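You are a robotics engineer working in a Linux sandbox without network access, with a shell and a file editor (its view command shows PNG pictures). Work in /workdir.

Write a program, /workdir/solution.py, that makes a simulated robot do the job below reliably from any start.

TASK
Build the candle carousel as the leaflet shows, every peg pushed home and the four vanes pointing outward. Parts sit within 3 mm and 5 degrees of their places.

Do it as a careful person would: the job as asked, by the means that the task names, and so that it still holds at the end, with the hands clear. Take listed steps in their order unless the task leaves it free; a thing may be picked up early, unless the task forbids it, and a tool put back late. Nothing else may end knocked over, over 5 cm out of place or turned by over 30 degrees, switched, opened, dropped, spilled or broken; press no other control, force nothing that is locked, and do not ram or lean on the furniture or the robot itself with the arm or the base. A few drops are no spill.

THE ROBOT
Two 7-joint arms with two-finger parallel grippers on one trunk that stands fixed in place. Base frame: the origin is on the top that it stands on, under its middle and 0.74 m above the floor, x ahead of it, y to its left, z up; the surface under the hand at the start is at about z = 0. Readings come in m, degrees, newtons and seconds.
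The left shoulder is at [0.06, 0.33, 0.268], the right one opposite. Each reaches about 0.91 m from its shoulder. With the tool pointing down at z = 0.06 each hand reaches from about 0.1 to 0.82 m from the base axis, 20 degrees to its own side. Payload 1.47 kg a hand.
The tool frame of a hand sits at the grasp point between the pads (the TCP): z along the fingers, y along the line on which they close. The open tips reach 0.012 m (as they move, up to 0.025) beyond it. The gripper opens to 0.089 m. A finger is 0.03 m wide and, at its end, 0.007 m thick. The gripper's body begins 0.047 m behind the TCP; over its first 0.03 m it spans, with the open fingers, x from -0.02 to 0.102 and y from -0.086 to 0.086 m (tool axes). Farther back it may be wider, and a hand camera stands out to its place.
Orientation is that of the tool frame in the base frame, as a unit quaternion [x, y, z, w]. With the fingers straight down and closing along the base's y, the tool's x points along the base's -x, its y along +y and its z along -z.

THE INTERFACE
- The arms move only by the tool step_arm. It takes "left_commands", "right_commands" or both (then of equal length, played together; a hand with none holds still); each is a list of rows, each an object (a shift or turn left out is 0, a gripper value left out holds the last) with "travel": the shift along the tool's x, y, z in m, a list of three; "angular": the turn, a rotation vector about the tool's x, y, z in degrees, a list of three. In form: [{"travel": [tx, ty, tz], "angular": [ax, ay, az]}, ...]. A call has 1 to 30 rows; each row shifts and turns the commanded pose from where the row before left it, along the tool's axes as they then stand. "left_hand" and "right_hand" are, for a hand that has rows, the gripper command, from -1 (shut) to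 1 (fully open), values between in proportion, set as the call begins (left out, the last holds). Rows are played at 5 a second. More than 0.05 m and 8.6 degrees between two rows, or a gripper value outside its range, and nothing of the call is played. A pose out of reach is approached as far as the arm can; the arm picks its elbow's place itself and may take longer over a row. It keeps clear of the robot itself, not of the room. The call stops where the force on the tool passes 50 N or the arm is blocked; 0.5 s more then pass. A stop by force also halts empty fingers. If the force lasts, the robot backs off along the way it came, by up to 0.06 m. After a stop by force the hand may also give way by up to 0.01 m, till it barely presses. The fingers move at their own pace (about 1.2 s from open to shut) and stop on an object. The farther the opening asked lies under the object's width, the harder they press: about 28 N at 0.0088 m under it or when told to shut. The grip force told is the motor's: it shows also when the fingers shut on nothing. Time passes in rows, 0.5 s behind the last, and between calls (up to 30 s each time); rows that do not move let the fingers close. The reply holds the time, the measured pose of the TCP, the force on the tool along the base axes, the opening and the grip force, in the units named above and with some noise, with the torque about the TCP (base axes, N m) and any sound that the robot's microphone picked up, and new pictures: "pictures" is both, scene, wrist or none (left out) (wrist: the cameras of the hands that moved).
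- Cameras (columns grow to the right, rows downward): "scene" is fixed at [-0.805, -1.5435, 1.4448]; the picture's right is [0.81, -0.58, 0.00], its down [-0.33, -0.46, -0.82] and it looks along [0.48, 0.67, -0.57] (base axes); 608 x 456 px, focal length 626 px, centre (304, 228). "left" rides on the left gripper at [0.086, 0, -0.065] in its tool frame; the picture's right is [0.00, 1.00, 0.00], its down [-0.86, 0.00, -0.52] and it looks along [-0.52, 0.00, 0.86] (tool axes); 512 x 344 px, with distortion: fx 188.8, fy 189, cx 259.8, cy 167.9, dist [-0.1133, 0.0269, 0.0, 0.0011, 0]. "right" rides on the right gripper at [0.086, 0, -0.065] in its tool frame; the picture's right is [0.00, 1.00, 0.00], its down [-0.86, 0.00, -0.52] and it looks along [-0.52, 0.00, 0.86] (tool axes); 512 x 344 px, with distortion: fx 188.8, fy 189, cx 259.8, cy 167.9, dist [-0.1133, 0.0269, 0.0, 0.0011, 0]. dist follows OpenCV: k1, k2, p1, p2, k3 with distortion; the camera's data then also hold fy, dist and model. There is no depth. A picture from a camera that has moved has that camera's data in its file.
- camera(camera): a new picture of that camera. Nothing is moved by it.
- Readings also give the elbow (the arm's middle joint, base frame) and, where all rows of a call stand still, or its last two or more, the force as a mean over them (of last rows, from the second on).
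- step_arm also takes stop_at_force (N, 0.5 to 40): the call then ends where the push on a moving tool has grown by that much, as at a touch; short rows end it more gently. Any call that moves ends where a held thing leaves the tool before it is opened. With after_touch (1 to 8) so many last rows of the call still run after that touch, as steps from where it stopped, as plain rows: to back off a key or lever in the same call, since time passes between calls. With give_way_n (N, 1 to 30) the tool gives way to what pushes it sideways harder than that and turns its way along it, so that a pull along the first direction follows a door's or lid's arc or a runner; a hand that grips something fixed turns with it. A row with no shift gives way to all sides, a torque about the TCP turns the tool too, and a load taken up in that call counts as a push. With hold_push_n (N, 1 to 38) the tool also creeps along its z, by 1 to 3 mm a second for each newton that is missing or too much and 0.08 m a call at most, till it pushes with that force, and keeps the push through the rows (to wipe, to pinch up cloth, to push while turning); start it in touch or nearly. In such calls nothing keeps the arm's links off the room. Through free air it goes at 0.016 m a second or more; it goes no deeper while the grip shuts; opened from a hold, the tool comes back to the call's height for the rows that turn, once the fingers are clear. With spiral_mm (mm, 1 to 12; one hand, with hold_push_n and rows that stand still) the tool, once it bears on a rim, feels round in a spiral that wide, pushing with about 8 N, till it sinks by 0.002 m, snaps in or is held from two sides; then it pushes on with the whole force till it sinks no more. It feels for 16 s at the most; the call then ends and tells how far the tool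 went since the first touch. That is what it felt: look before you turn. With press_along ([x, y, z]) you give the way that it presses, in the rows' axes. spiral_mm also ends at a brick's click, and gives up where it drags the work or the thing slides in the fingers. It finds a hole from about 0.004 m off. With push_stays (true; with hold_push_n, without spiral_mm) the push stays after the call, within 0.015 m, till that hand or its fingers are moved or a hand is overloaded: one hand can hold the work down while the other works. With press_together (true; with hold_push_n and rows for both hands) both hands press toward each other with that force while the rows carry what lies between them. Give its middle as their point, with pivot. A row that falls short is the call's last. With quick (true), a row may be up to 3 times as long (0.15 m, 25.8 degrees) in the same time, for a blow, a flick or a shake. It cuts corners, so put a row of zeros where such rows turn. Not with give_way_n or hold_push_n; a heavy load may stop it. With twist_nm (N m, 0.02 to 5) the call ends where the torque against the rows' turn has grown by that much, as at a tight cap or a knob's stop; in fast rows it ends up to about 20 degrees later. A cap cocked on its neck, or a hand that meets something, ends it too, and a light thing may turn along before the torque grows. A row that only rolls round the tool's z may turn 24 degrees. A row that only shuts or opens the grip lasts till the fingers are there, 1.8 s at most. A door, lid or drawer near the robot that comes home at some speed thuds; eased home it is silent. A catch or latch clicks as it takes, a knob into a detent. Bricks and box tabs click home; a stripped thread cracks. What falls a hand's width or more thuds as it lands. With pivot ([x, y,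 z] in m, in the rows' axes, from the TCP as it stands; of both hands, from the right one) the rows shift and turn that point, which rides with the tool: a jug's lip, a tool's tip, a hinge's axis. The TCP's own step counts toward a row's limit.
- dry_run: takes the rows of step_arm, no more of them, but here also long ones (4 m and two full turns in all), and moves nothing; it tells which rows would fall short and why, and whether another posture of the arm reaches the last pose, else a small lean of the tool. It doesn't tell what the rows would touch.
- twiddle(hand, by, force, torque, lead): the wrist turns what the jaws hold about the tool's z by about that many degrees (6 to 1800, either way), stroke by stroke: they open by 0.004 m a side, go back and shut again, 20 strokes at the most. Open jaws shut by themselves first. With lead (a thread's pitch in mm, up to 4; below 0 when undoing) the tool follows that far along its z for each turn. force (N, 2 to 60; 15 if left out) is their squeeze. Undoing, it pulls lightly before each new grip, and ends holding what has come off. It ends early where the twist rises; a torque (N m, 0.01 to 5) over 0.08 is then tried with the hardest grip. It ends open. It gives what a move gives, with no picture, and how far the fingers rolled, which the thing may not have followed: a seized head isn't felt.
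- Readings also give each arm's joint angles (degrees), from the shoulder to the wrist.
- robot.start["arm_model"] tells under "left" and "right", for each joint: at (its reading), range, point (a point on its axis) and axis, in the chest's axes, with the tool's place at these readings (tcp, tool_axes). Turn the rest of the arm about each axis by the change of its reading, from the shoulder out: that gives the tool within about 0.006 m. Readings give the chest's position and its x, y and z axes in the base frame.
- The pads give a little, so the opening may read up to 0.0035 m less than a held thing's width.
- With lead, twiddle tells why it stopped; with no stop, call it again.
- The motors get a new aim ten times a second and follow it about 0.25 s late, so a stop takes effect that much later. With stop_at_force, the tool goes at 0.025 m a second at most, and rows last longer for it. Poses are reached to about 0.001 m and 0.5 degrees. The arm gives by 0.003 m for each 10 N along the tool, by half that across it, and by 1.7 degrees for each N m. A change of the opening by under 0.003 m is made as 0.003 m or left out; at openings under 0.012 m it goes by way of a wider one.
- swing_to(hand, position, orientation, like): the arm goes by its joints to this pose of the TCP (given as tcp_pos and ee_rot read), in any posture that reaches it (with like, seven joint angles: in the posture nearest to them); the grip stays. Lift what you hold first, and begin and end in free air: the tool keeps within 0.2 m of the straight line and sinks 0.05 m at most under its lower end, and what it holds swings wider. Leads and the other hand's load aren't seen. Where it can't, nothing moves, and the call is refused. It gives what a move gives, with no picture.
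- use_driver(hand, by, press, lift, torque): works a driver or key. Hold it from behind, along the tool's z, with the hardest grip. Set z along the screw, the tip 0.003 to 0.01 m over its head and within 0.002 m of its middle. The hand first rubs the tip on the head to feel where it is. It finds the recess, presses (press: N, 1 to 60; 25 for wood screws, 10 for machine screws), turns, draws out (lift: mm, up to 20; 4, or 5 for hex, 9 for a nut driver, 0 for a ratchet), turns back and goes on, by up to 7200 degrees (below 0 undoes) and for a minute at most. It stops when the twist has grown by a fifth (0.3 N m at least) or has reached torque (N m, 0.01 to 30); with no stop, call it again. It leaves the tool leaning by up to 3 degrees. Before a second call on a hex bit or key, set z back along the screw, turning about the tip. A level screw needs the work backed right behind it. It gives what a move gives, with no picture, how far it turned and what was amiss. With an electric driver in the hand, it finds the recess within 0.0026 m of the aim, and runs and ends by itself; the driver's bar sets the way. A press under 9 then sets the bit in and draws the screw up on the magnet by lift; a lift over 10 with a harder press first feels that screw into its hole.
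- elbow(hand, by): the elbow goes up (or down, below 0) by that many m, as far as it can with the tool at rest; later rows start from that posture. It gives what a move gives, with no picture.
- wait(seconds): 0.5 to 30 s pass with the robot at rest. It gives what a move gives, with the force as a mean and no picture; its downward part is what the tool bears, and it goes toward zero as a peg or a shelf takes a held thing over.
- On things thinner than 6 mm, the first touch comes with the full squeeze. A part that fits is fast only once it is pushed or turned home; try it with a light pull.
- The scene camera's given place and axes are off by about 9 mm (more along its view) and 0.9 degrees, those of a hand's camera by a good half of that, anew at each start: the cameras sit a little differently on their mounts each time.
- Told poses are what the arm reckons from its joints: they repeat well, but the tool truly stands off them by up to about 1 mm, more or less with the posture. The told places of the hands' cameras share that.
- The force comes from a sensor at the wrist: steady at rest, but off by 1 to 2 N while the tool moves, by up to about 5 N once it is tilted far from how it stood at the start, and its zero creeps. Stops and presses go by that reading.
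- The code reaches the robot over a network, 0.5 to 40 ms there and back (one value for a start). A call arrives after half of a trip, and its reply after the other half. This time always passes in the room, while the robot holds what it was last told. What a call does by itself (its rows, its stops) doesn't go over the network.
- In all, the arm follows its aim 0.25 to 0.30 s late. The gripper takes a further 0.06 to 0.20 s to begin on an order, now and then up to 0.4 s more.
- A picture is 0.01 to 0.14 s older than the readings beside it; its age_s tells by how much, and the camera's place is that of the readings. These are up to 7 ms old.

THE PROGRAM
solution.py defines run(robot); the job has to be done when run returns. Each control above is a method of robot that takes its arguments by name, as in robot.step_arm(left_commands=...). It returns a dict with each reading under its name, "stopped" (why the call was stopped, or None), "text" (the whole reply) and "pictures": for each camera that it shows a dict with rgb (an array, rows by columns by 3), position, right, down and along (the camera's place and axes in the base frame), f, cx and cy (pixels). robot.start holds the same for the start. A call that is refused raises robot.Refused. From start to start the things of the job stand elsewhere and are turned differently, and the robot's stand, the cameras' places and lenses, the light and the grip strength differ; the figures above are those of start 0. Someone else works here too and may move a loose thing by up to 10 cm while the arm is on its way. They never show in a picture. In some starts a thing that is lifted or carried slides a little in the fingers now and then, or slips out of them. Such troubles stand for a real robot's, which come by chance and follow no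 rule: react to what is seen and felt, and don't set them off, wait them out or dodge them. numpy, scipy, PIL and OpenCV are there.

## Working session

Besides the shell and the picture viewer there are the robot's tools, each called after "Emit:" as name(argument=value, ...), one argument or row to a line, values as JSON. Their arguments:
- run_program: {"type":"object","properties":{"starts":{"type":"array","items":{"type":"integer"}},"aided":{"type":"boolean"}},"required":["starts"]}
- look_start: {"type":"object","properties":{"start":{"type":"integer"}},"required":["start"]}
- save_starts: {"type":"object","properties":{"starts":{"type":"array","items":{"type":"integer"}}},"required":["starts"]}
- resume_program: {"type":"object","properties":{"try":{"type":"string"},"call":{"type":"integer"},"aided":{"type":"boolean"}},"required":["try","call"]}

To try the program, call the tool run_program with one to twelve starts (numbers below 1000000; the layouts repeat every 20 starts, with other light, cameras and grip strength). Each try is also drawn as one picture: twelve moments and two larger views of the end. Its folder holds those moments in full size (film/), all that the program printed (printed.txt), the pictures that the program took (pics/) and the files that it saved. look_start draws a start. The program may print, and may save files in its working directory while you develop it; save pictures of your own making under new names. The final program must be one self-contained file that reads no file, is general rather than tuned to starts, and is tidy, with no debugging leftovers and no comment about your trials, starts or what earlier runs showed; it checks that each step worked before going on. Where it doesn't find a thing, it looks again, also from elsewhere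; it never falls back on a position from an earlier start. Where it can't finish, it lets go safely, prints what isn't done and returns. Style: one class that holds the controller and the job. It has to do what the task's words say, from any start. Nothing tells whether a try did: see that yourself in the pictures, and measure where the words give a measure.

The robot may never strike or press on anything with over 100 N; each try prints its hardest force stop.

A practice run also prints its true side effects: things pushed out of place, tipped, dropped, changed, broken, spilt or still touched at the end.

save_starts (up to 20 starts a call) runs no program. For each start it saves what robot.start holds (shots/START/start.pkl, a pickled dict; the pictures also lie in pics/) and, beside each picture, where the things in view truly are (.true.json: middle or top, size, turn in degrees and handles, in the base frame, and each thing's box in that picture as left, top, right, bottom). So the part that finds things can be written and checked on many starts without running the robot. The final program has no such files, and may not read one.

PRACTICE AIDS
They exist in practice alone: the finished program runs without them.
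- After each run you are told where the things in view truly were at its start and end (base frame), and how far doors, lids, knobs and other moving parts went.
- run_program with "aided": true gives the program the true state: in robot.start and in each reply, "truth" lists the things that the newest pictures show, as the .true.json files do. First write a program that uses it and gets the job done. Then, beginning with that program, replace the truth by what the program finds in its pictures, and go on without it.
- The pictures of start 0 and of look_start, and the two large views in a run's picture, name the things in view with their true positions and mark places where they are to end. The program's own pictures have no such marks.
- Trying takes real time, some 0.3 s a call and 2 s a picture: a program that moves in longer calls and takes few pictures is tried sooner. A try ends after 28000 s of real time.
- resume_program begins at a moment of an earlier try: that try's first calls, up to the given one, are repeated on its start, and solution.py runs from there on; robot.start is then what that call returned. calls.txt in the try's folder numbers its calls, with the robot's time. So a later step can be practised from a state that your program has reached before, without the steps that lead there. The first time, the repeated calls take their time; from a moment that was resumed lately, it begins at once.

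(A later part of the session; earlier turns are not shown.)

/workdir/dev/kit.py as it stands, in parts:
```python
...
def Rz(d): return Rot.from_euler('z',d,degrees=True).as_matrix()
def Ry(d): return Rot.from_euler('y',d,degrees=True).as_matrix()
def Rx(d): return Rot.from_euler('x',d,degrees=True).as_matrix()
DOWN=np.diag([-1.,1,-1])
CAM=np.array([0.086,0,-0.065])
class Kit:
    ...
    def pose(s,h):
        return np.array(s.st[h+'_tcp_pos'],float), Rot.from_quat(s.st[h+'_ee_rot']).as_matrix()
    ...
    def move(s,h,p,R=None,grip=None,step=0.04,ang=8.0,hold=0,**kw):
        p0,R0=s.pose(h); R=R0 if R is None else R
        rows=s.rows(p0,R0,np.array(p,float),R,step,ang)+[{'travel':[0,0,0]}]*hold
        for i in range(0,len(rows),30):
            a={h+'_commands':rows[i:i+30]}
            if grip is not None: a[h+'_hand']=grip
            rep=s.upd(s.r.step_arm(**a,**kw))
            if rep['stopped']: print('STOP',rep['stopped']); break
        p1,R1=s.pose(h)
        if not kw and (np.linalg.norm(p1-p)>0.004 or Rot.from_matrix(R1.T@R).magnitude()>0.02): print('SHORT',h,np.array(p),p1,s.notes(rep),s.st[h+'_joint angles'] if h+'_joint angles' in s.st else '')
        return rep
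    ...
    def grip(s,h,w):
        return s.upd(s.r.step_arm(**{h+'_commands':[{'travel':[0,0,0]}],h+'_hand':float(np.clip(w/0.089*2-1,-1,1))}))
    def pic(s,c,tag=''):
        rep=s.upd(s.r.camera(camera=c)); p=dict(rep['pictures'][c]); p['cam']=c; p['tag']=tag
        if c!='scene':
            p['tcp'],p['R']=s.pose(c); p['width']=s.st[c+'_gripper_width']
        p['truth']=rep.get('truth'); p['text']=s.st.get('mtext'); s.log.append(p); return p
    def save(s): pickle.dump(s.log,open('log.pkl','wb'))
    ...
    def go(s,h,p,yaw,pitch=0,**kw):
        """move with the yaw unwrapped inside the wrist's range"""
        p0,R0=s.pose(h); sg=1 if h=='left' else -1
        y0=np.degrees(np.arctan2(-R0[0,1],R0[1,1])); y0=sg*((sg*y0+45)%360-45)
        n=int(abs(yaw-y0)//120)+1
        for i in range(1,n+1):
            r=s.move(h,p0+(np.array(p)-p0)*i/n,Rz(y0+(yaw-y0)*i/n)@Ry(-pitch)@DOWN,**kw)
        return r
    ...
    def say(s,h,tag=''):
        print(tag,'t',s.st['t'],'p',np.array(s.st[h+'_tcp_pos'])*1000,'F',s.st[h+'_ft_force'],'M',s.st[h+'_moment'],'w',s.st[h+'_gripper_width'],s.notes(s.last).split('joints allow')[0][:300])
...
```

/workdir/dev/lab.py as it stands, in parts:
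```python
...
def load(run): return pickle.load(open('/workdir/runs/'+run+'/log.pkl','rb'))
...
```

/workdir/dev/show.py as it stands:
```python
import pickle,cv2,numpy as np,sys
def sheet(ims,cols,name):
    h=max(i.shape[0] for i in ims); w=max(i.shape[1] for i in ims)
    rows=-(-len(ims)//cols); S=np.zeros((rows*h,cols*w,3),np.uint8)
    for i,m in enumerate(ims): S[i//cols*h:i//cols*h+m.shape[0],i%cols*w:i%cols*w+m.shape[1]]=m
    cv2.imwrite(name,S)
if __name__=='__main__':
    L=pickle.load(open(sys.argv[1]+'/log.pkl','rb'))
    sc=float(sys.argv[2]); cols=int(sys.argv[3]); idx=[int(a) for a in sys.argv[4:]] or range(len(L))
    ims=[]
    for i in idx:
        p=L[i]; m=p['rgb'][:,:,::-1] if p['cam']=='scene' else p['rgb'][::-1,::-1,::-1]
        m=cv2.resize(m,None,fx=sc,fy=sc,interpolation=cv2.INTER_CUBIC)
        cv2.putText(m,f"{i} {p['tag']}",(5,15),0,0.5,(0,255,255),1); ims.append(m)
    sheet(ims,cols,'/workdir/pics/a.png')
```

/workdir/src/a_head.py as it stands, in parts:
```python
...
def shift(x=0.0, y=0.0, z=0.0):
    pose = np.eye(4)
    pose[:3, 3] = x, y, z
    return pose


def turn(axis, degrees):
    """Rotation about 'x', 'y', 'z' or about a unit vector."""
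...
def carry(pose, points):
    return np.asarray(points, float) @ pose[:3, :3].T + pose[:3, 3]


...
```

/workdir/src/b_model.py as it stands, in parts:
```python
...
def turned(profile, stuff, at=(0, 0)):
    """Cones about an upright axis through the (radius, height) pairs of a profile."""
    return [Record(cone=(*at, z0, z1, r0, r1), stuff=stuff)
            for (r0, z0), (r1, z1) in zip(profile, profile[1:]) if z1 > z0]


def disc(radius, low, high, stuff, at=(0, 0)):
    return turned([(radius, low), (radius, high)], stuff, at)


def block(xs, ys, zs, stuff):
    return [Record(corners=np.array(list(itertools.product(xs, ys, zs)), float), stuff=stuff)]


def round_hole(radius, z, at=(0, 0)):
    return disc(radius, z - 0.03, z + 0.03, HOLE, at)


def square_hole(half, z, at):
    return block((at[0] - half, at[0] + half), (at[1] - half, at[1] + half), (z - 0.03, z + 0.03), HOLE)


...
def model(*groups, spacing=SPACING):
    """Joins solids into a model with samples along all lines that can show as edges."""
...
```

View /workdir/pics/a.png

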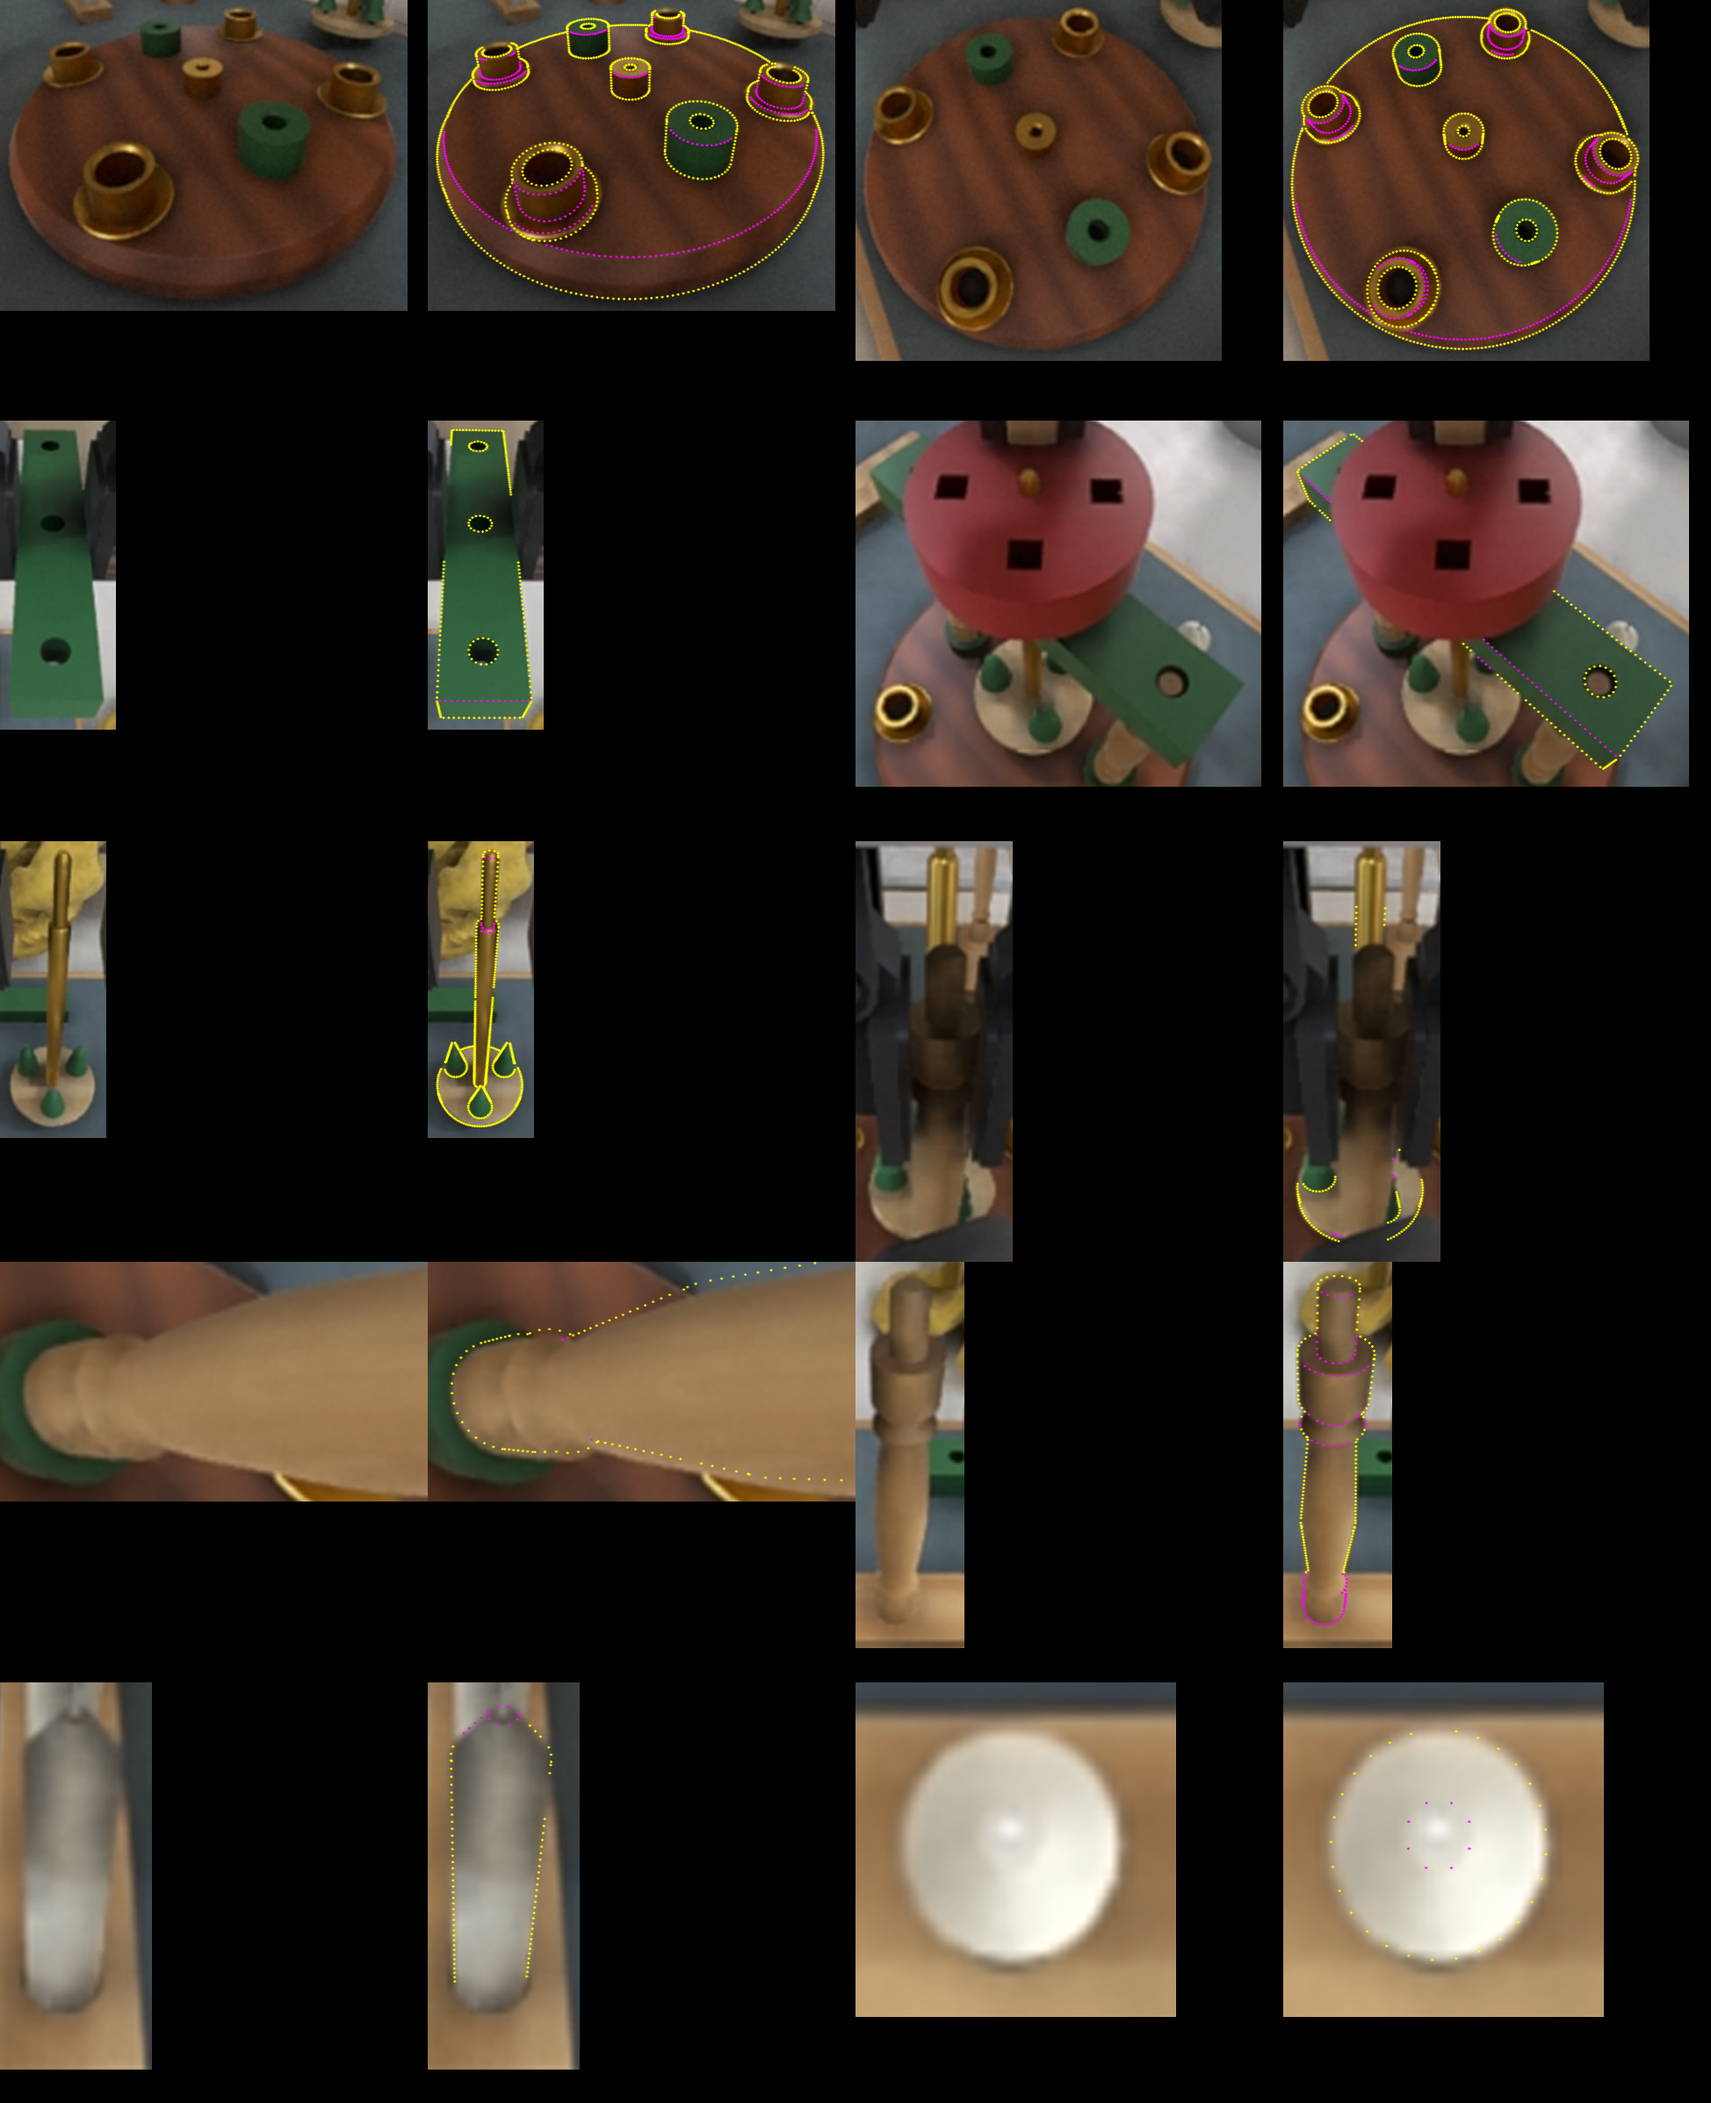

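```bash
cd /workdir; cat > src/c_parts.py <<'E'
# ------------------------------------------------------------------ the kit

SOCKETS = [(-50, 0), (50, 0)]
CUPS = [(x, y) for x in (-43.8, 43.8) for y in (-52.1, 52.1)]
VANE_RACK = [(-75 + 60 * k, -183) for k in range(4)]
CANDLE_RACK = [(-60, 140 + 45 * k) for k in range(4)]
PILLAR_RACK = [(25, 215), (25, 270)]
SPINDLE_RACK = (30, 140)
FELT_LEVEL, BASE_LEVEL = 12.0, 16.0

BOARD = model(
    block((-150, 150), (-330, 330), (0, 11.95), WOOD), block((-142.5, 142.5), (-322.5, 322.5), (11.9, 12), FELT),
    block((-95.2, 125.3), (-209.2, -171.2), (12, 27), WOOD), *[square_hole(3.5, 27, at) for at in VANE_RACK],
    block((-75.1, -45.1), (120.2, 295.3), (12, 24), WOOD), *[round_hole(7.3, 24, at) for at in CANDLE_RACK],
    block((10, 40), (195.3, 290.3), (12, 27), WOOD), *[round_hole(4.3, 27, at) for at in PILLAR_RACK],
    disc(20, 12, 27.2, WOOD, SPINDLE_RACK), round_hole(2.8, 27.2, SPINDLE_RACK))
BASE = model(
    turned([(86, 2.5), (86, 10), (82, 16.1)], BROWN), disc(9, 16.1, 28, BRASS), round_hole(2.7, 28),
    *[disc(12, 16.1, 31, GREEN, at) + round_hole(4.1, 31, at) for at in SOCKETS],
    *[turned([(13.8, 16.1), (13.8, 19.7), (10.1, 19.7), (10.1, 30.6)], BRASS, at) + round_hole(7.1, 30.6, at)
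      for at in CUPS])
SPINDLE = model(
    turned([(1.2, 0), (2, 1.5), (2, 16)], STEEL), disc(29, 16, 21, WOOD),
    turned([(3.9, 21), (3.9, 154.8), (2.3, 154.8), (2.3, 178.5), (1.2, 180)], BRASS),
    *[turned([(7.7, 26), (0.5, 60.3)], GREEN, carry(turn("z", angle), (19, 0, 0))[:2]) for angle in (30, 150, 270)])
PILLAR_HALF = [(2.8, 0), (3.9, 1.5), (3.9, 14), (8, 14), (8, 25.3), (5.6, 29.5), (7.7, 33), (5.8, 37), (7.5, 55)]
PILLAR = model(turned(PILLAR_HALF + [(7.9, 69)] + [(r, 138 - z) for r, z in PILLAR_HALF[::-1]], WOOD))
YOKE = model(block((-64, 64), (-12, 12), (0, 16), GREEN),
             *[round_hole(4.2, z, (x, 0)) for x in (-50, 0, 50) for z in (0, 16)])
CANDLE = model(turned([(7, 0), (7, 68.2), (2, 75)], WAX))
HUB = model(disc(28.5, 0, 20, RED), round_hole(2.4, 0), round_hole(2.4, 20),
            *[square_hole(3.5, 20, at) for at in ((18, 0), (0, 18), (-18, 0), (0, -18))])
BLADE_HALF = [(31.5, 8.1), (81.3, 22.6), (86.6, 20.6), (90.9, 9.4)]
BLADE_FRAME = shift(z=5.9) @ turn("x", 27.6)
BLADE = carry(BLADE_FRAME, [(x, side * y, z) for x, y in BLADE_HALF + [(93.1, 0)] for side in (-1, 1) for z in (-0.8, 0.8)])
VANE = model(block((-4, 31.5), (-6, 6), (0, 11.2), WOOD), block((-3.3, 3.3), (-3.3, 3.3), (-12.2, 0), WOOD),
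             [Record(corners=np.unique(BLADE, axis=0), stuff=WOOD)])


# ------------------------------------------------------------------ the hand

MOUNT = shift(86, 0, -65) @ turn("y", -31.13) @ turn("z", 90)
MOUNT_SPREAD = (4, 4, 12, 0.7, 0.7, 0.7)


def finger_reach(opening):
    """How far the fingertips stand beyond the TCP."""
    return 25.0 - 13.0 * (max(opening, 0) / 89.0) ** 2.3


FINGER = model(block((-15.5, 15.5), (0, 8), (-18, 0.5), HAND), block((-15.5, 15.5), (0, 14), (-48, -18), HAND),
               block((-19, 19), (3, 25), (-62, -36), HAND), block((-19, 19), (15, 42), (-80, -46), HAND))
PALM = model(block((-38, 38), (-60, 60), (-120, -47), HAND))


def hand_solids(opening):
    tip = shift(0, opening / 2, finger_reach(opening))
    return [(FINGER, tip), (FINGER, turn("z", 180) @ tip), (PALM, np.eye(4))]


E
cd dev; cat > t6.py <<'E'
from lab import *
pts=VANE.points; h=ConvexHull(pts)
vol=[(35.5*12*11.2,(13.75,0,5.6)),(6.6*6.6*12,(0,0,-6)),(1900*2.4,(66,0,5.9))]; com=sum(v*np.array(c) for v,c in vol)/sum(v for v,c in vol); print(com)
from collections import defaultdict
for s,e in zip(h.simplices,h.equations):
    n=e[:3]; d=-(n@com+e[3]); p=com+d*n; A=np.vstack([pts[s].T,np.ones(3)]); w=np.linalg.lstsq(A,np.r_[p,1],rcond=None)[0]
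    if w.min()>-.03: up=-n; print('up',up,'tilt',np.degrees(np.arccos(up[2])).round(1),'roll',np.degrees(np.arctan2(up[1],up[2])).round(1),'pitch',np.degrees(-np.arcsin(up[0])).round(1),'comh',d.round(1),w,'origin h',-e[3].round(1))
S=pickle.load(open('../shots/0/start.pkl','rb')); print(S.keys()); print(S['arm_model']['left']); print(S['text'][:1500])
E
timeout 60 python3 t6.py; timeout 60 python3 show.py ../runs/005_start5 1.5 2 10 12 14 24
```

```text
[37.2   0.    5.12]
up [-0.    0.22 -0.98] tilt 167.2 roll 167.2 pitch 0.0 comh 7.3 [0.17 0.76 0.06] origin h 12.3
up [ 0.12 -0.97  0.22] tilt 77.2 roll -77.1 pitch -7.1 comh 11.9 [0.15 0.39 0.46] origin h 6.2
up [-0.18 -0.49  0.85] tilt 31.6 roll -30.0 pitch 10.3 comh 10.2 [0.38 0.03 0.59] origin h 12.5
up [-0.1   0.43 -0.9 ] tilt 154.0 roll 154.7 pitch 5.9 comh 7.4 [0.12 0.01 0.87] origin h 15.8
up [1. 0. 0.] tilt 90.0 roll 0.0 pitch -90.0 comh 41.2 [ 0.53  0.49 -0.03] origin h 4.0
up [1. 0. 0.] tilt 90.0 roll 0.0 pitch -90.0 comh 41.2 [0.52 0.18 0.3 ] origin h 4.0
up [-0.93 -0.32 -0.17] tilt 99.6 roll -117.6 pitch 69.0 comh 53.6 [0.14 0.74 0.12] origin h 89.2
up [-0.93  0.32  0.17] tilt 80.4 roll 62.4 pitch 69.0 comh 53.4 [0.05 0.05 0.91] origin h 87.3
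up [-0.93  0.32  0.17] tilt 80.4 roll 62.4 pitch 69.0 comh 53.4 [ 0.07 -0.03  0.96] origin h 87.3
dict_keys(['stopped', 'text', 't', 'left_tcp_pos', 'left_ee_rot', 'left_ft_force', 'left_moment', 'left_gripper_width', 'left_gripper_force', 'left_joint angles', 'left_elbow', 'right_tcp_pos', 'right_ee_rot', 'right_ft_force', 'right_moment', 'right_gripper_width', 'right_gripper_force', 'right_joint angles', 'right_elbow', 'chest position', 'chest axes', 'pictures', 'arm_model'])
{'at': [73.11, -15.02, -42.31, 118.84, -10.64, 72.77, -145.03], 'range': [[-175.0, 175.0], [-116.0, 118.0], [-175.0, 175.0], [-3.0, 181.0], [-175.0, 175.0], [-95.0, 178.0], [-175.0, 175.0]], 'point': [[0.06, 0.33, 0.0], [0.06, 0.33, 0.0], [0.0379, 0.4027, 0.283], [0.0826, 0.3771, 0.2931], [0.3773, 0.1883, 0.2638], [0.3773, 0.1883, 0.2638], [0.4395, 0.145, 0.1667]], 'axis': [[0.0, 0.0, -1.0], [0.9569, 0.2905, 0.0], [0.0753, -0.2481, -0.9658], [0.5188, 0.8369, -0.1745], [-0.7823, 0.5471, 0.2979], [0.5735, 0.8192, 0.0017], [0.0004, -0.0024, 1.0]], 'slides': [False, False, False, False, False, False, False], 'tcp': [0.4395, 0.1453, 0.0169], 'tool_axes': [[-1.0, 0.0005, 0.0004], [0.0005, 1.0, 0.0024], [-0.0004, 0.0024, -1.0]]}
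t: 0.0
left_tcp_pos: [0.4395, 0.1454, 0.2848]
left_ee_rot: [0.0, 1.0, 0.001, 0.0]
left_ft_force: [0.1, 0.0, 0.0]
left_moment: [0.0, 0.01, 0.0]
left_gripper_width: 0.0887
left_gripper_force: 0.1
left_joint angles: [73.1, -15.0, -42.3, 118.8, -10.6, 72.8, -145.0]
left_elbow: [0.0828, 0.3771, 0.5609]
right_tcp_pos: [0.4196, -0.1949, 0.2773]
right_ee_rot: [0.0, 1.0, 0.0, 0.0]
right_ft_force: [0.0, 0.0, 0.0]
right_moment: [0.0, 0.0, 0.0]
right_gripper_width: 0.0887
right_gripper_force: 0.0
right_joint angles: [80.6, -30.2, -49.4, 126.0, -23.2, 75.9, -138.7]
right_elbow: [0.0801, -0.4531, 0.539]
chest position: [0.0, -0.0001, 0.2682]
chest axes: [[1.0, -0.0002, 0.0], [0.0002, 1.0, 0.0], [0.0, 0.0, 1.0]]
```

View /workdir/pics/a.png

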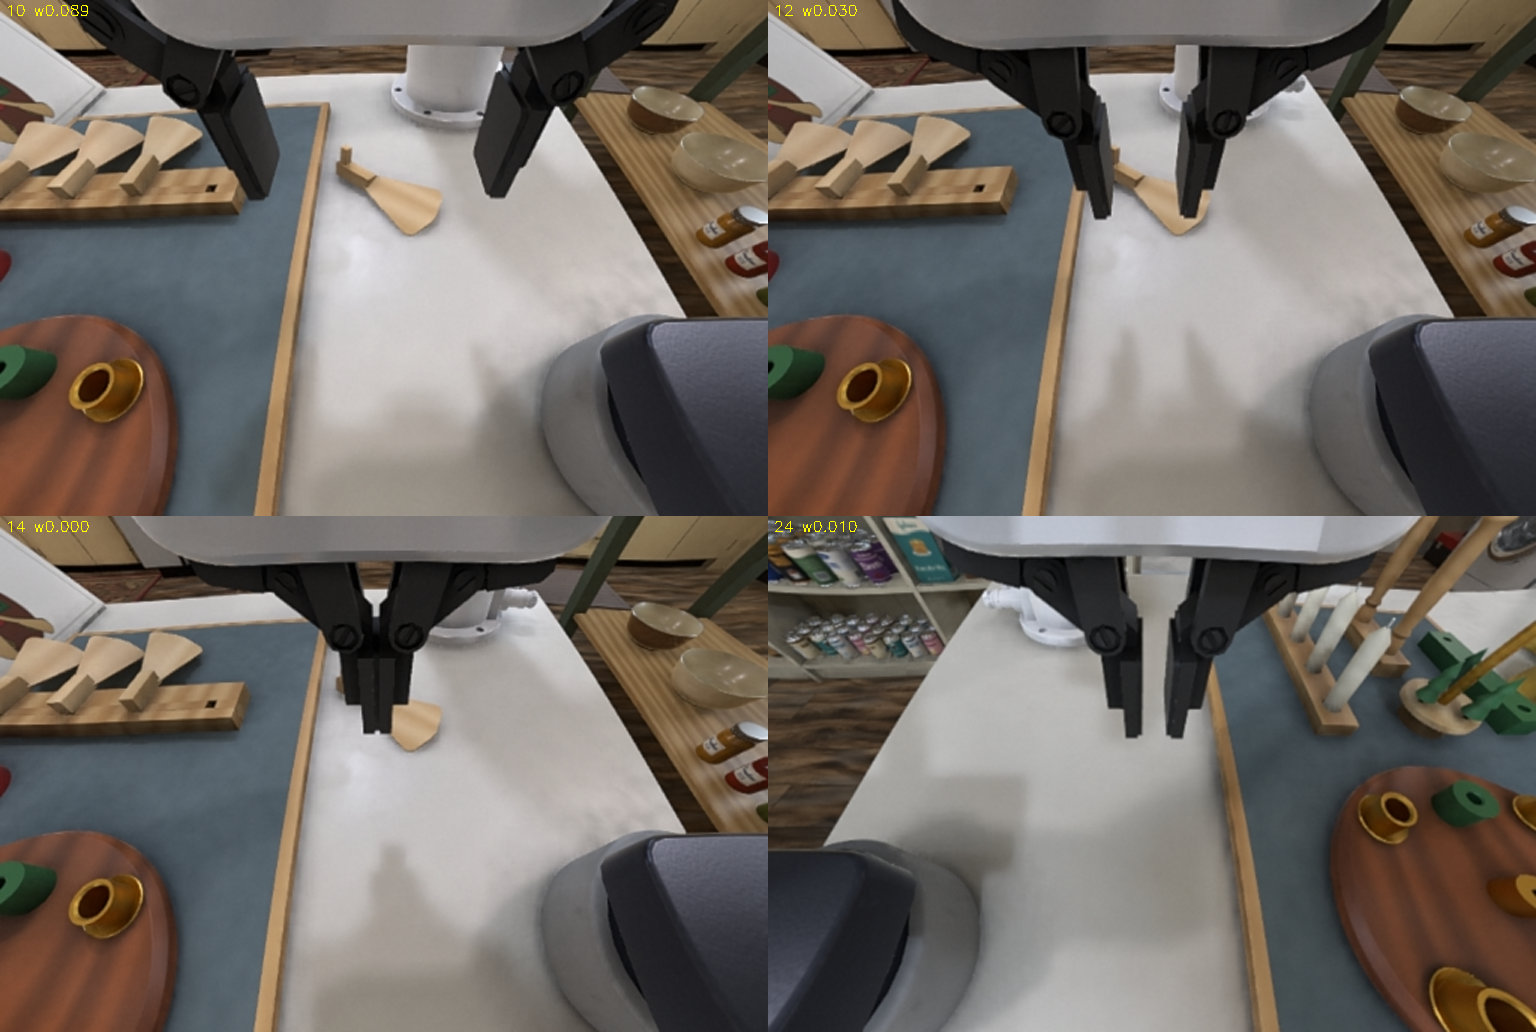

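```bash
cd /workdir; cat > dev/e8.py <<'E'
from kit import *
def long_rows(k,h,poses):
    p0,R0=k.pose(h); out=[]
    for p,R in poses:
        out.append({'travel':(R0.T@(np.array(p)-p0)).tolist(),'angular':Rot.from_matrix(R0.T@R).as_rotvec(degrees=True).tolist()}); p0,R0=np.array(p),R
    return out
def dry(k,h,poses,tag,full=False):
    t=time.time(); r=k.r.dry_run(**{h+'_commands':long_rows(k,h,poses)}); print(tag,round(time.time()-t,2),r if full else r['text'][:330].replace('\n',' | '))
def run(robot):
    k=Kit(robot); h='right'
    dry(k,h,[([.3,-.2,.3],DOWN)],'ok',True)
    dry(k,h,[([.3,-.2,.3],DOWN),([.3,-.2,.3],Rz(100)@DOWN)],'bad',True)
    for yaw in(-68,-248,-158,22):
        R=Rz(yaw)@DOWN; dry(k,h,[([.25,-.2,.25],Rz(yaw/2)@DOWN),([.2,-.2,.2],R),([.02,-.205,.15],R),([.02,-.205,.03],R)],'v%d'%yaw)
    for yaw in(-68,-248):
        R=Rx(20)@Rz(yaw)@DOWN; dry(k,h,[([.25,-.2,.25],Rz(yaw/2)@DOWN),([.2,-.2,.2],R),([.02,-.205,.15],R),([.02,-.205,.03],R)],'tilt%d'%yaw)
        R=Rx(-20)@Rz(yaw)@DOWN; dry(k,h,[([.25,-.2,.25],Rz(yaw/2)@DOWN),([.2,-.2,.2],R),([.02,-.205,.15],R),([.02,-.205,.03],R)],'tilt-%d'%yaw)
    k.move('left',[.4,.33,.35])
    k.move(h,[.4,-.2,.35]); k.move(h,[.42,-.1,.35],Rx(90)@DOWN); k.say(h); print(k.st['right_joint angles'])
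    k.move('left',[.42,.15,.35],Rx(-90)@DOWN); k.say('left'); print(k.st['left_joint angles'])
    k.pic('left'); k.pic('right'); k.pic('scene')
    k.move(h,[.42,-.15,.3],DOWN); k.move(h,[.42,-.12,.27],DOWN)
    k.move('left',[.42,.06,.35],Rx(-90)@Rz(90)@DOWN); print(k.st['left_joint angles'])
    k.move('left',[.42,.06,.33],Rx(-110)@Rz(90)@DOWN); print(k.st['left_joint angles'])
    for yaw,w in((0,.089),(0,.02),(-90,.02),(-90,.089),(-45,.02),(-180,.02),(-270,.02)):
        k.go(h,[.42,-.12,.27],yaw); k.grip(h,w); k.pic(h,'%d'%yaw); k.pic('left','%d'%yaw)
    k.save()
E
cat > solution.py <<'E'
import sys; sys.path.insert(0,'/workdir/dev')
from e8 import run
E
```

```text
(no output)
```

Emit:
run_program(
  starts=[0],
  aided=true,
)

```text
start 0: the program ran to its end; ended at 41 s after 50 calls; force stops 0; side effects: none; picture: runs/011_start0/film.png
truly, at the start (base frame, m): carousel base middle [0.275, -0.025, 0.028], turned -90.0 degrees; tree spindle middle [0.32, 0.115, 0.102], turned -90.0 degrees; turned pillar middle [0.315, 0.19, 0.082], turned -90.0 degrees; turned pillar middle [0.315, 0.245, 0.082], turned -90.0 degrees; yoke bar middle [0.395, 0.165, 0.02], turned -90.0 degrees; rotor hub middle [0.39, -0.14, 0.022], turned -90.0 degrees; wooden vane middle [0.055, -0.196, 0.012], turned 22.0 degrees; wooden vane middle [0.275, -0.253, 0.028], turned -90.0 degrees; wooden vane middle [0.335, -0.253, 0.028], turned -90.0 degrees; wooden vane middle [0.395, -0.253, 0.028], turned -90.0 degrees; carousel candle middle [0.23, 0.115, 0.05], turned -90.0 degrees; carousel candle middle [0.23, 0.16, 0.05], turned -90.0 degrees; carousel candle middle [0.23, 0.205, 0.05], turned -90.0 degrees; carousel candle middle [0.23, 0.25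, 0.05], turned -90.0 degrees; leaflet middle [0.556, -0.207, 0.133], turned -90.0 degrees; yellow t-shirt middle [0.574, 0.136, 0.035], its own corners (two of the hem, then the upper outer ends) [[0.598, 0.076, 0.001], [0.551, 0.127, 0.001], [0.585, 0.242, 0.001], [0.613, 0.16, 0.001]], the middle of its top edge [0.595, 0.152, 0.077], 17% lying open
truly, at the end (base frame, m): carousel base middle [0.275, -0.025, 0.028], turned -90.0 degrees; tree spindle middle [0.32, 0.115, 0.102], turned -90.0 degrees; turned pillar middle [0.315, 0.19, 0.082], turned -90.0 degrees; turned pillar middle [0.315, 0.245, 0.082], turned -90.0 degrees; yoke bar middle [0.395, 0.165, 0.02], turned -90.0 degrees; rotor hub middle [0.39, -0.14, 0.022], turned -90.0 degrees; wooden vane middle [0.055, -0.196, 0.012], turned 22.0 degrees; wooden vane middle [0.275, -0.253, 0.028], turned -90.0 degrees; wooden vane middle [0.335, -0.253, 0.028], turned -90.0 degrees; wooden vane middle [0.395, -0.253, 0.028], turned -90.0 degrees; carousel candle middle [0.23, 0.115, 0.05], turned -90.0 degrees; carousel candle middle [0.23, 0.16, 0.05], turned -90.0 degrees; carousel candle middle [0.23, 0.205, 0.05], turned -90.0 degrees; carousel candle middle [0.23, 0.25, 0.05], turned -90.0 degrees; leaflet middle [0.556, -0.207, 0.133], turned -90.0 degrees; parts board middle [0.29, -0.025, 0.014], turned -90.0 degrees
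 -0.207, 0.133], 'size': [0.42, 0.193, 0.265], 'yaw': -90.0, 'tilt': 0, 'foot_top_z': [0.0, 0.265]}, {'name': 'yellow t-shirt', 'centre': [0.574, 0.136, 0.035], 'corners': [[0.671, 0.133, 0.031], [0.556, 0.259, 0.005], [0.459, 0.166, 0.003], [0.625, 0.05, 0.059]], 'top_z': 0.103, 'own_corners': [[0.598, 0.076, 0.001], [0.551, 0.127, 0.001], [0.585, 0.242, 0.001], [0.613, 0.16, 0.001]], 'lies_open': 0.17, 'neck': [0.595, 0.152, 0.077]}], 'pictures': {}}
v-68 0.36 right hand would fall short: row 4 (row 4: the arm would meet the robot's body; short by 0.108 m and 0.0 degrees; another posture of the arm reaches the last pose)
v-248 0.75 right hand would fall short: row 3, 4 (row 3: the arm would meet the robot's body; short by 0.091 m and 0.0 degrees; no clear posture reaches the last pose from here; it does with the tool turned by [-28.0, -11.0, 0.0] degrees about the base axes)
v-158 0.46 right hand would fall short: row 3, 4 (row 3: the arm would meet the robot's body; short by 0.061 m and 0.0 degrees; no clear posture reaches the last pose from here; it does with the tool turned by [-28.0, -11.0, 0.0] degrees about the base axes)
v22 0.33 right hand would fall short: row 3, 4 (row 3: the arm would meet the robot's body; short by 0.07 m and 0.0 degrees; no clear posture reaches the last pose from here; it does with the tool turned by [-28.0, -11.0, 0.0] degrees about the base axes)
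tilt-68 0.35 right hand would fall short: row 3, 4 (row 3: the arm would meet the robot's body; short by 0.136 m and 0.0 degrees; no clear posture reaches the last pose from here; it does with the tool turned by [-12.0, -26.0, -9.0] degrees about the base axes)
tilt--68 0.11 every row is in reach
tilt-248 0.76 right hand would fall short: row 3, 4 (row 3: the arm would meet the robot's body; short by 0.126 m and 0.0 degrees; no clear posture reaches the last pose from here)
tilt--248 0.78 right hand would fall short: row 3, 4 (row 3: the arm would meet the robot's body; short by 0.039 m and 0.0 degrees; no clear posture reaches the last pose from here; it does with the tool turned by [-6.0, -13.0, 5.0] degrees about the base axes)
 t 5.8 p [420.2 -99.8 349.8] F [1.6, -0.8, 1.3] M [-0.22, -0.01, 0.29] w 0.0887 
[94.7, -93.9, -78.7, 149.7, -10.2, 26.8, -159.5]
 t 8.8 p [419.6 149.3 349.9] F [-0.1, 0.4, -0.6] M [-0.1, 0.0, 0.01] w 0.0887 
[85.9, -94.0, -77.7, 148.6, -5.3, 36.3, -162.9]
[98.4, -75.5, -73.2, 148.2, 31.2, 22.6, -100.2]
[102.7, -99.6, -86.7, 149.7, 30.8, 20.2, -118.3]
```

```bash
cd /workdir; cut -c1-420 runs/011_start0/printed.txt | head -2; cd dev; timeout 60 python3 show.py ../runs/011_start0 1.3 3 0 2 4 6 8 10 12 14 16
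```

```text
ok 0.14 {'stopped': None, 'text': 'every row is in reach', 'every row is in reach': '', 'truth': [{'name': 'carousel base', 'centre': [0.275, -0.025, 0.028], 'size': [0.172, 0.172, 0.031], 'yaw': -90.0, 'tilt': 0, 'foot_top_z': [0.012, 0.043]}, {'name': 'tree spindle', 'centre': [0.32, 0.115, 0.102], 'size': [0.058, 0.058, 0.18], 'yaw': -90.0, 'tilt': 0, 'foot_top_z': [0.012, 0.192]}, {'name': 'turned pillar', 'centr
bad 0.09 {'stopped': None, 'text': 'every row is in reach', 'every row is in reach': '', 'truth': [{'name': 'carousel base', 'centre': [0.275, -0.025, 0.028], 'size': [0.172, 0.172, 0.031], 'yaw': -90.0, 'tilt': 0, 'foot_top_z': [0.012, 0.043]}, {'name': 'tree spindle', 'centre': [0.32, 0.115, 0.102], 'size': [0.058, 0.058, 0.18], 'yaw': -90.0, 'tilt': 0, 'foot_top_z': [0.012, 0.192]}, {'name': 'turned pillar', 'cent
```

View /workdir/pics/a.png

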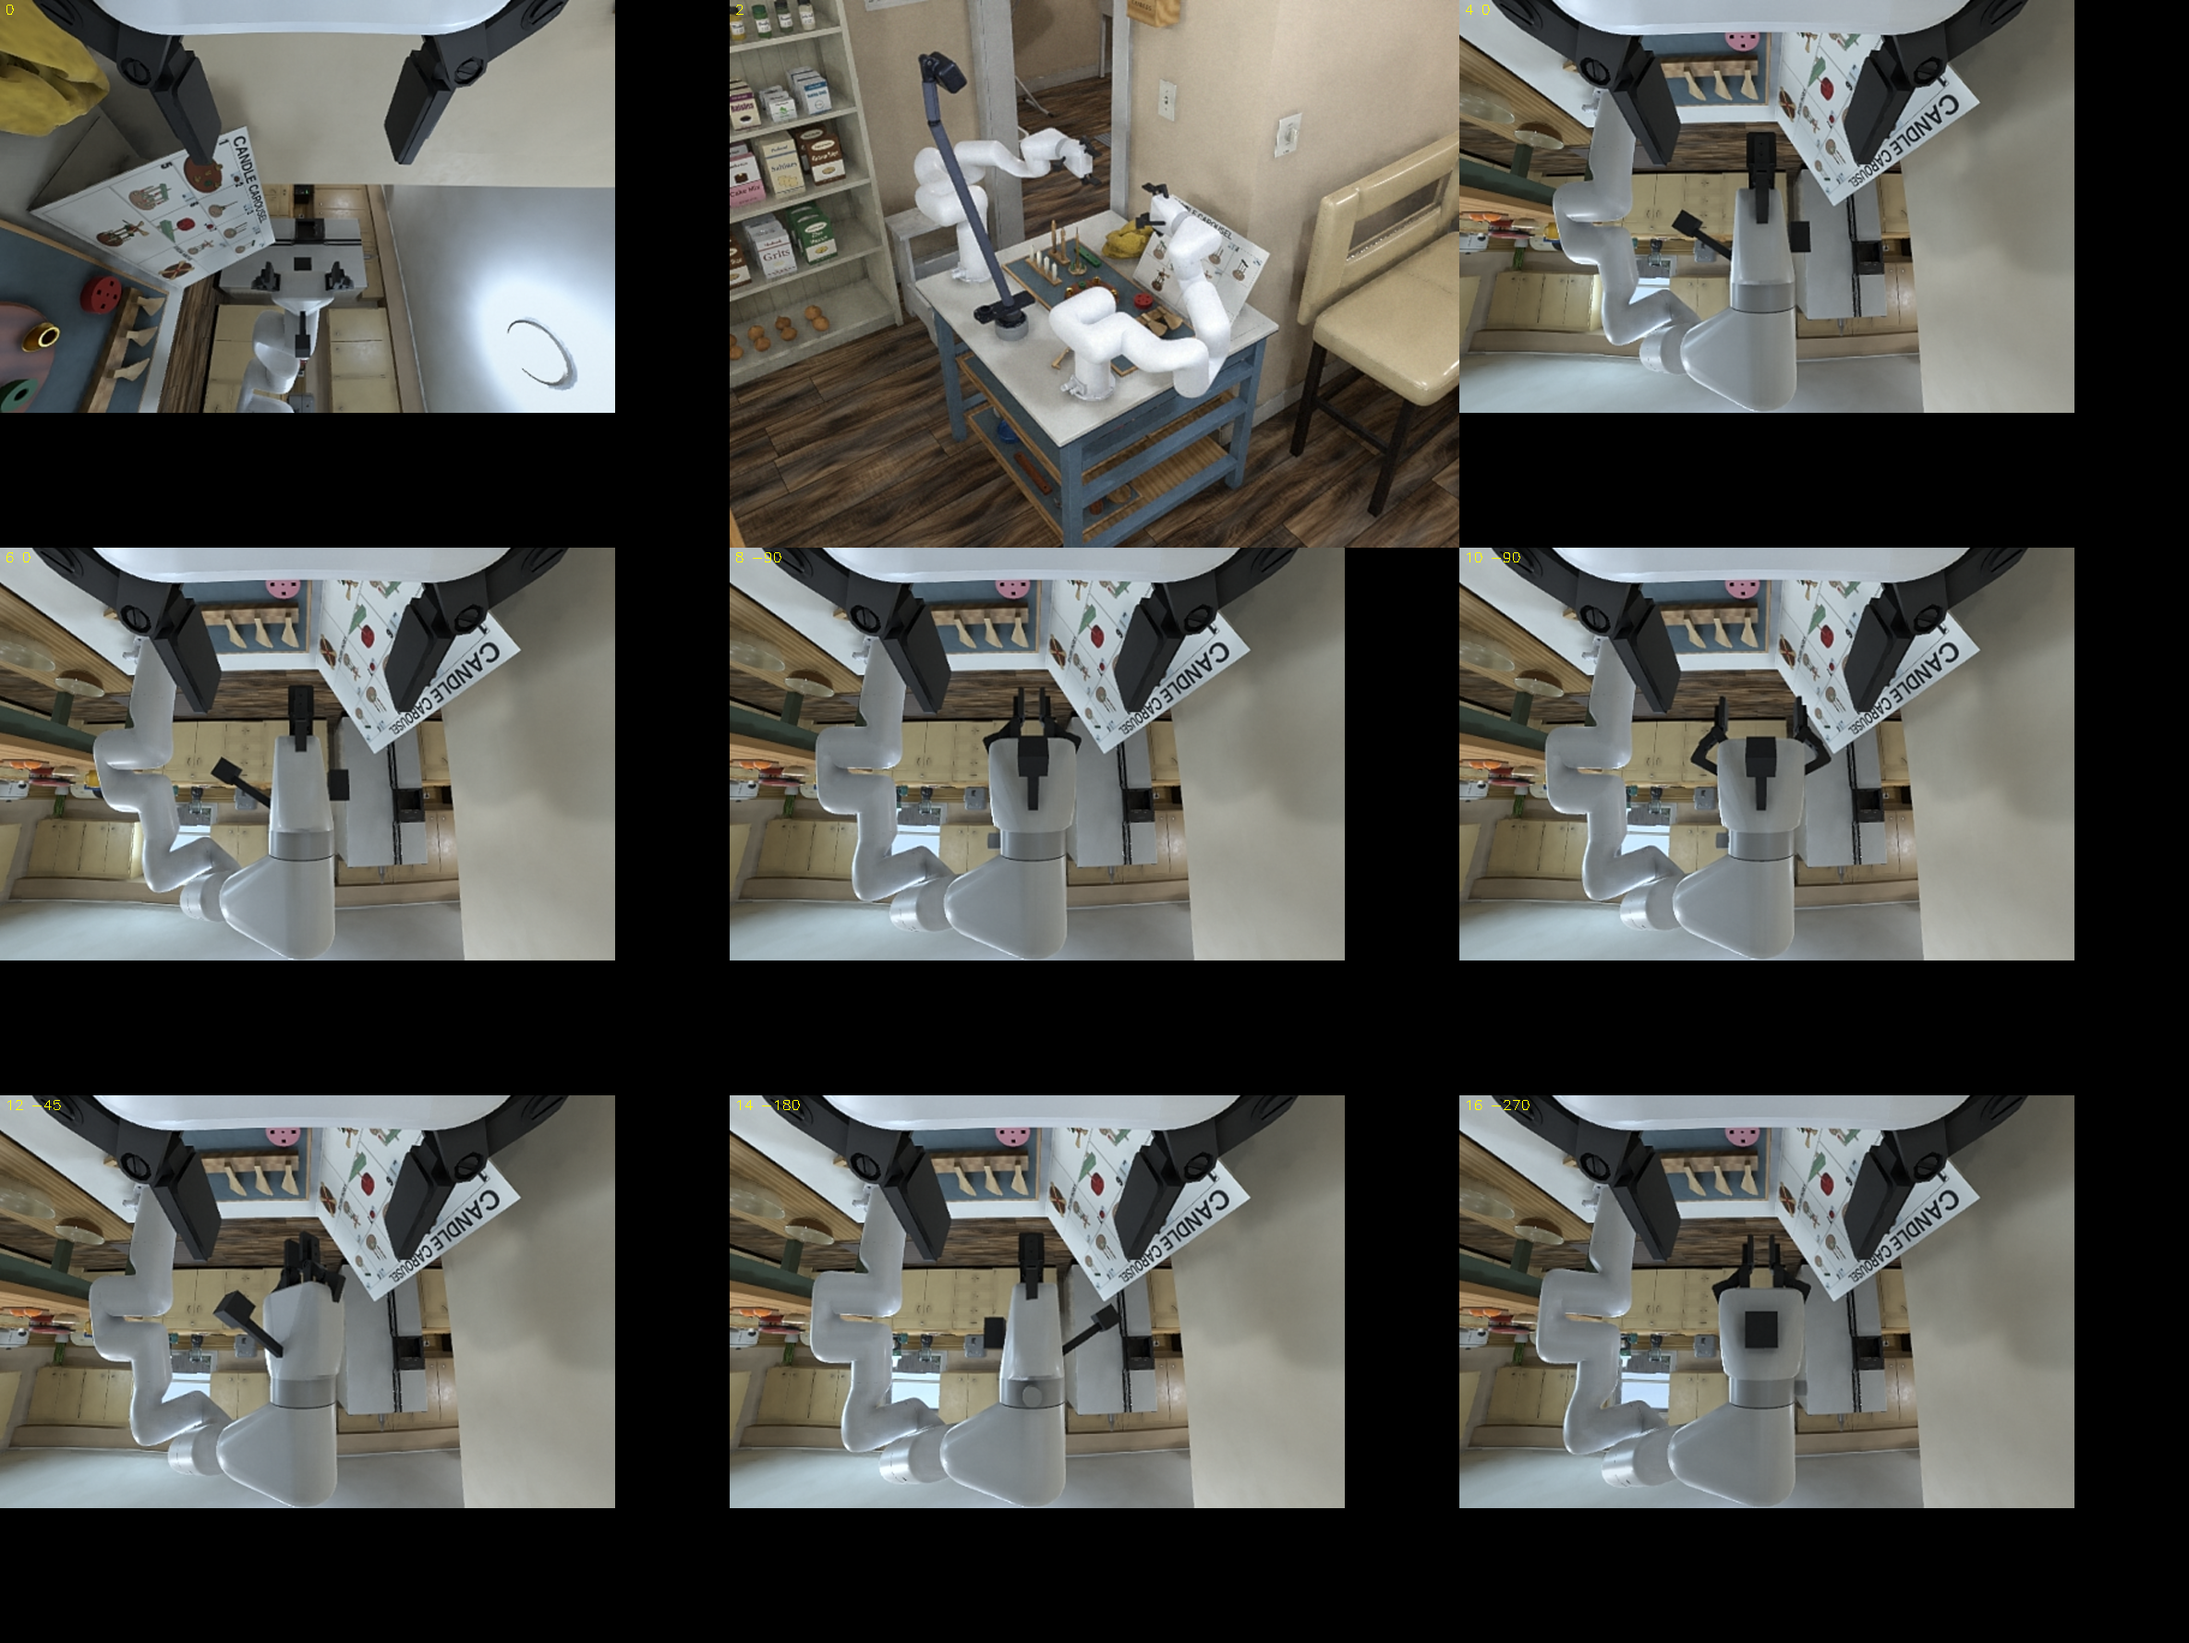

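```bash
cd /workdir; cat > dev/e9.py <<'E'
from kit import *
def cam(k,h,c,yaw,pitch,tag):
    R=Rz(yaw)@Ry(-pitch)@DOWN; k.go(h,np.array(c)-R@CAM,yaw,pitch,step=0.049,ang=8.5); k.move(h,k.pose(h)[0]); k.pic(h,tag)
def run(robot):
    t0=time.time(); k=Kit(robot)
    for h,s in(('left',1),('right',-1)): k.go(h,[.3,.33*s,.33],0)
    for h,s in(('left',1),('right',-1)):
        for c,yaw in(((.23,.17),0),((.3,0),90),((.33,.2),180),((.33,.23),270)): cam(k,h,[c[0],c[1]*s,.34],yaw*s,-15,'s')
        if h=='right':
            for v in [t for t in k.log[-2]['truth'] if 'vane' in t['name'] and t['tilt']>5]:
                c=np.array(v['centre'])
                for yaw in(-180,-90,-10):
                    d=np.array([np.cos(np.radians(yaw)),np.sin(np.radians(yaw)),0]); cam(k,h,c-d*.07+[0,0,.2],yaw,-5,'v')
        else: k.go(h,[.3,.33*s,.33],0)
    k.save(); print(time.time()-t0)
E
cat > solution.py <<'E'
import sys; sys.path.insert(0,'/workdir/dev')
from e9 import run
E
```

```text
(no output)
```

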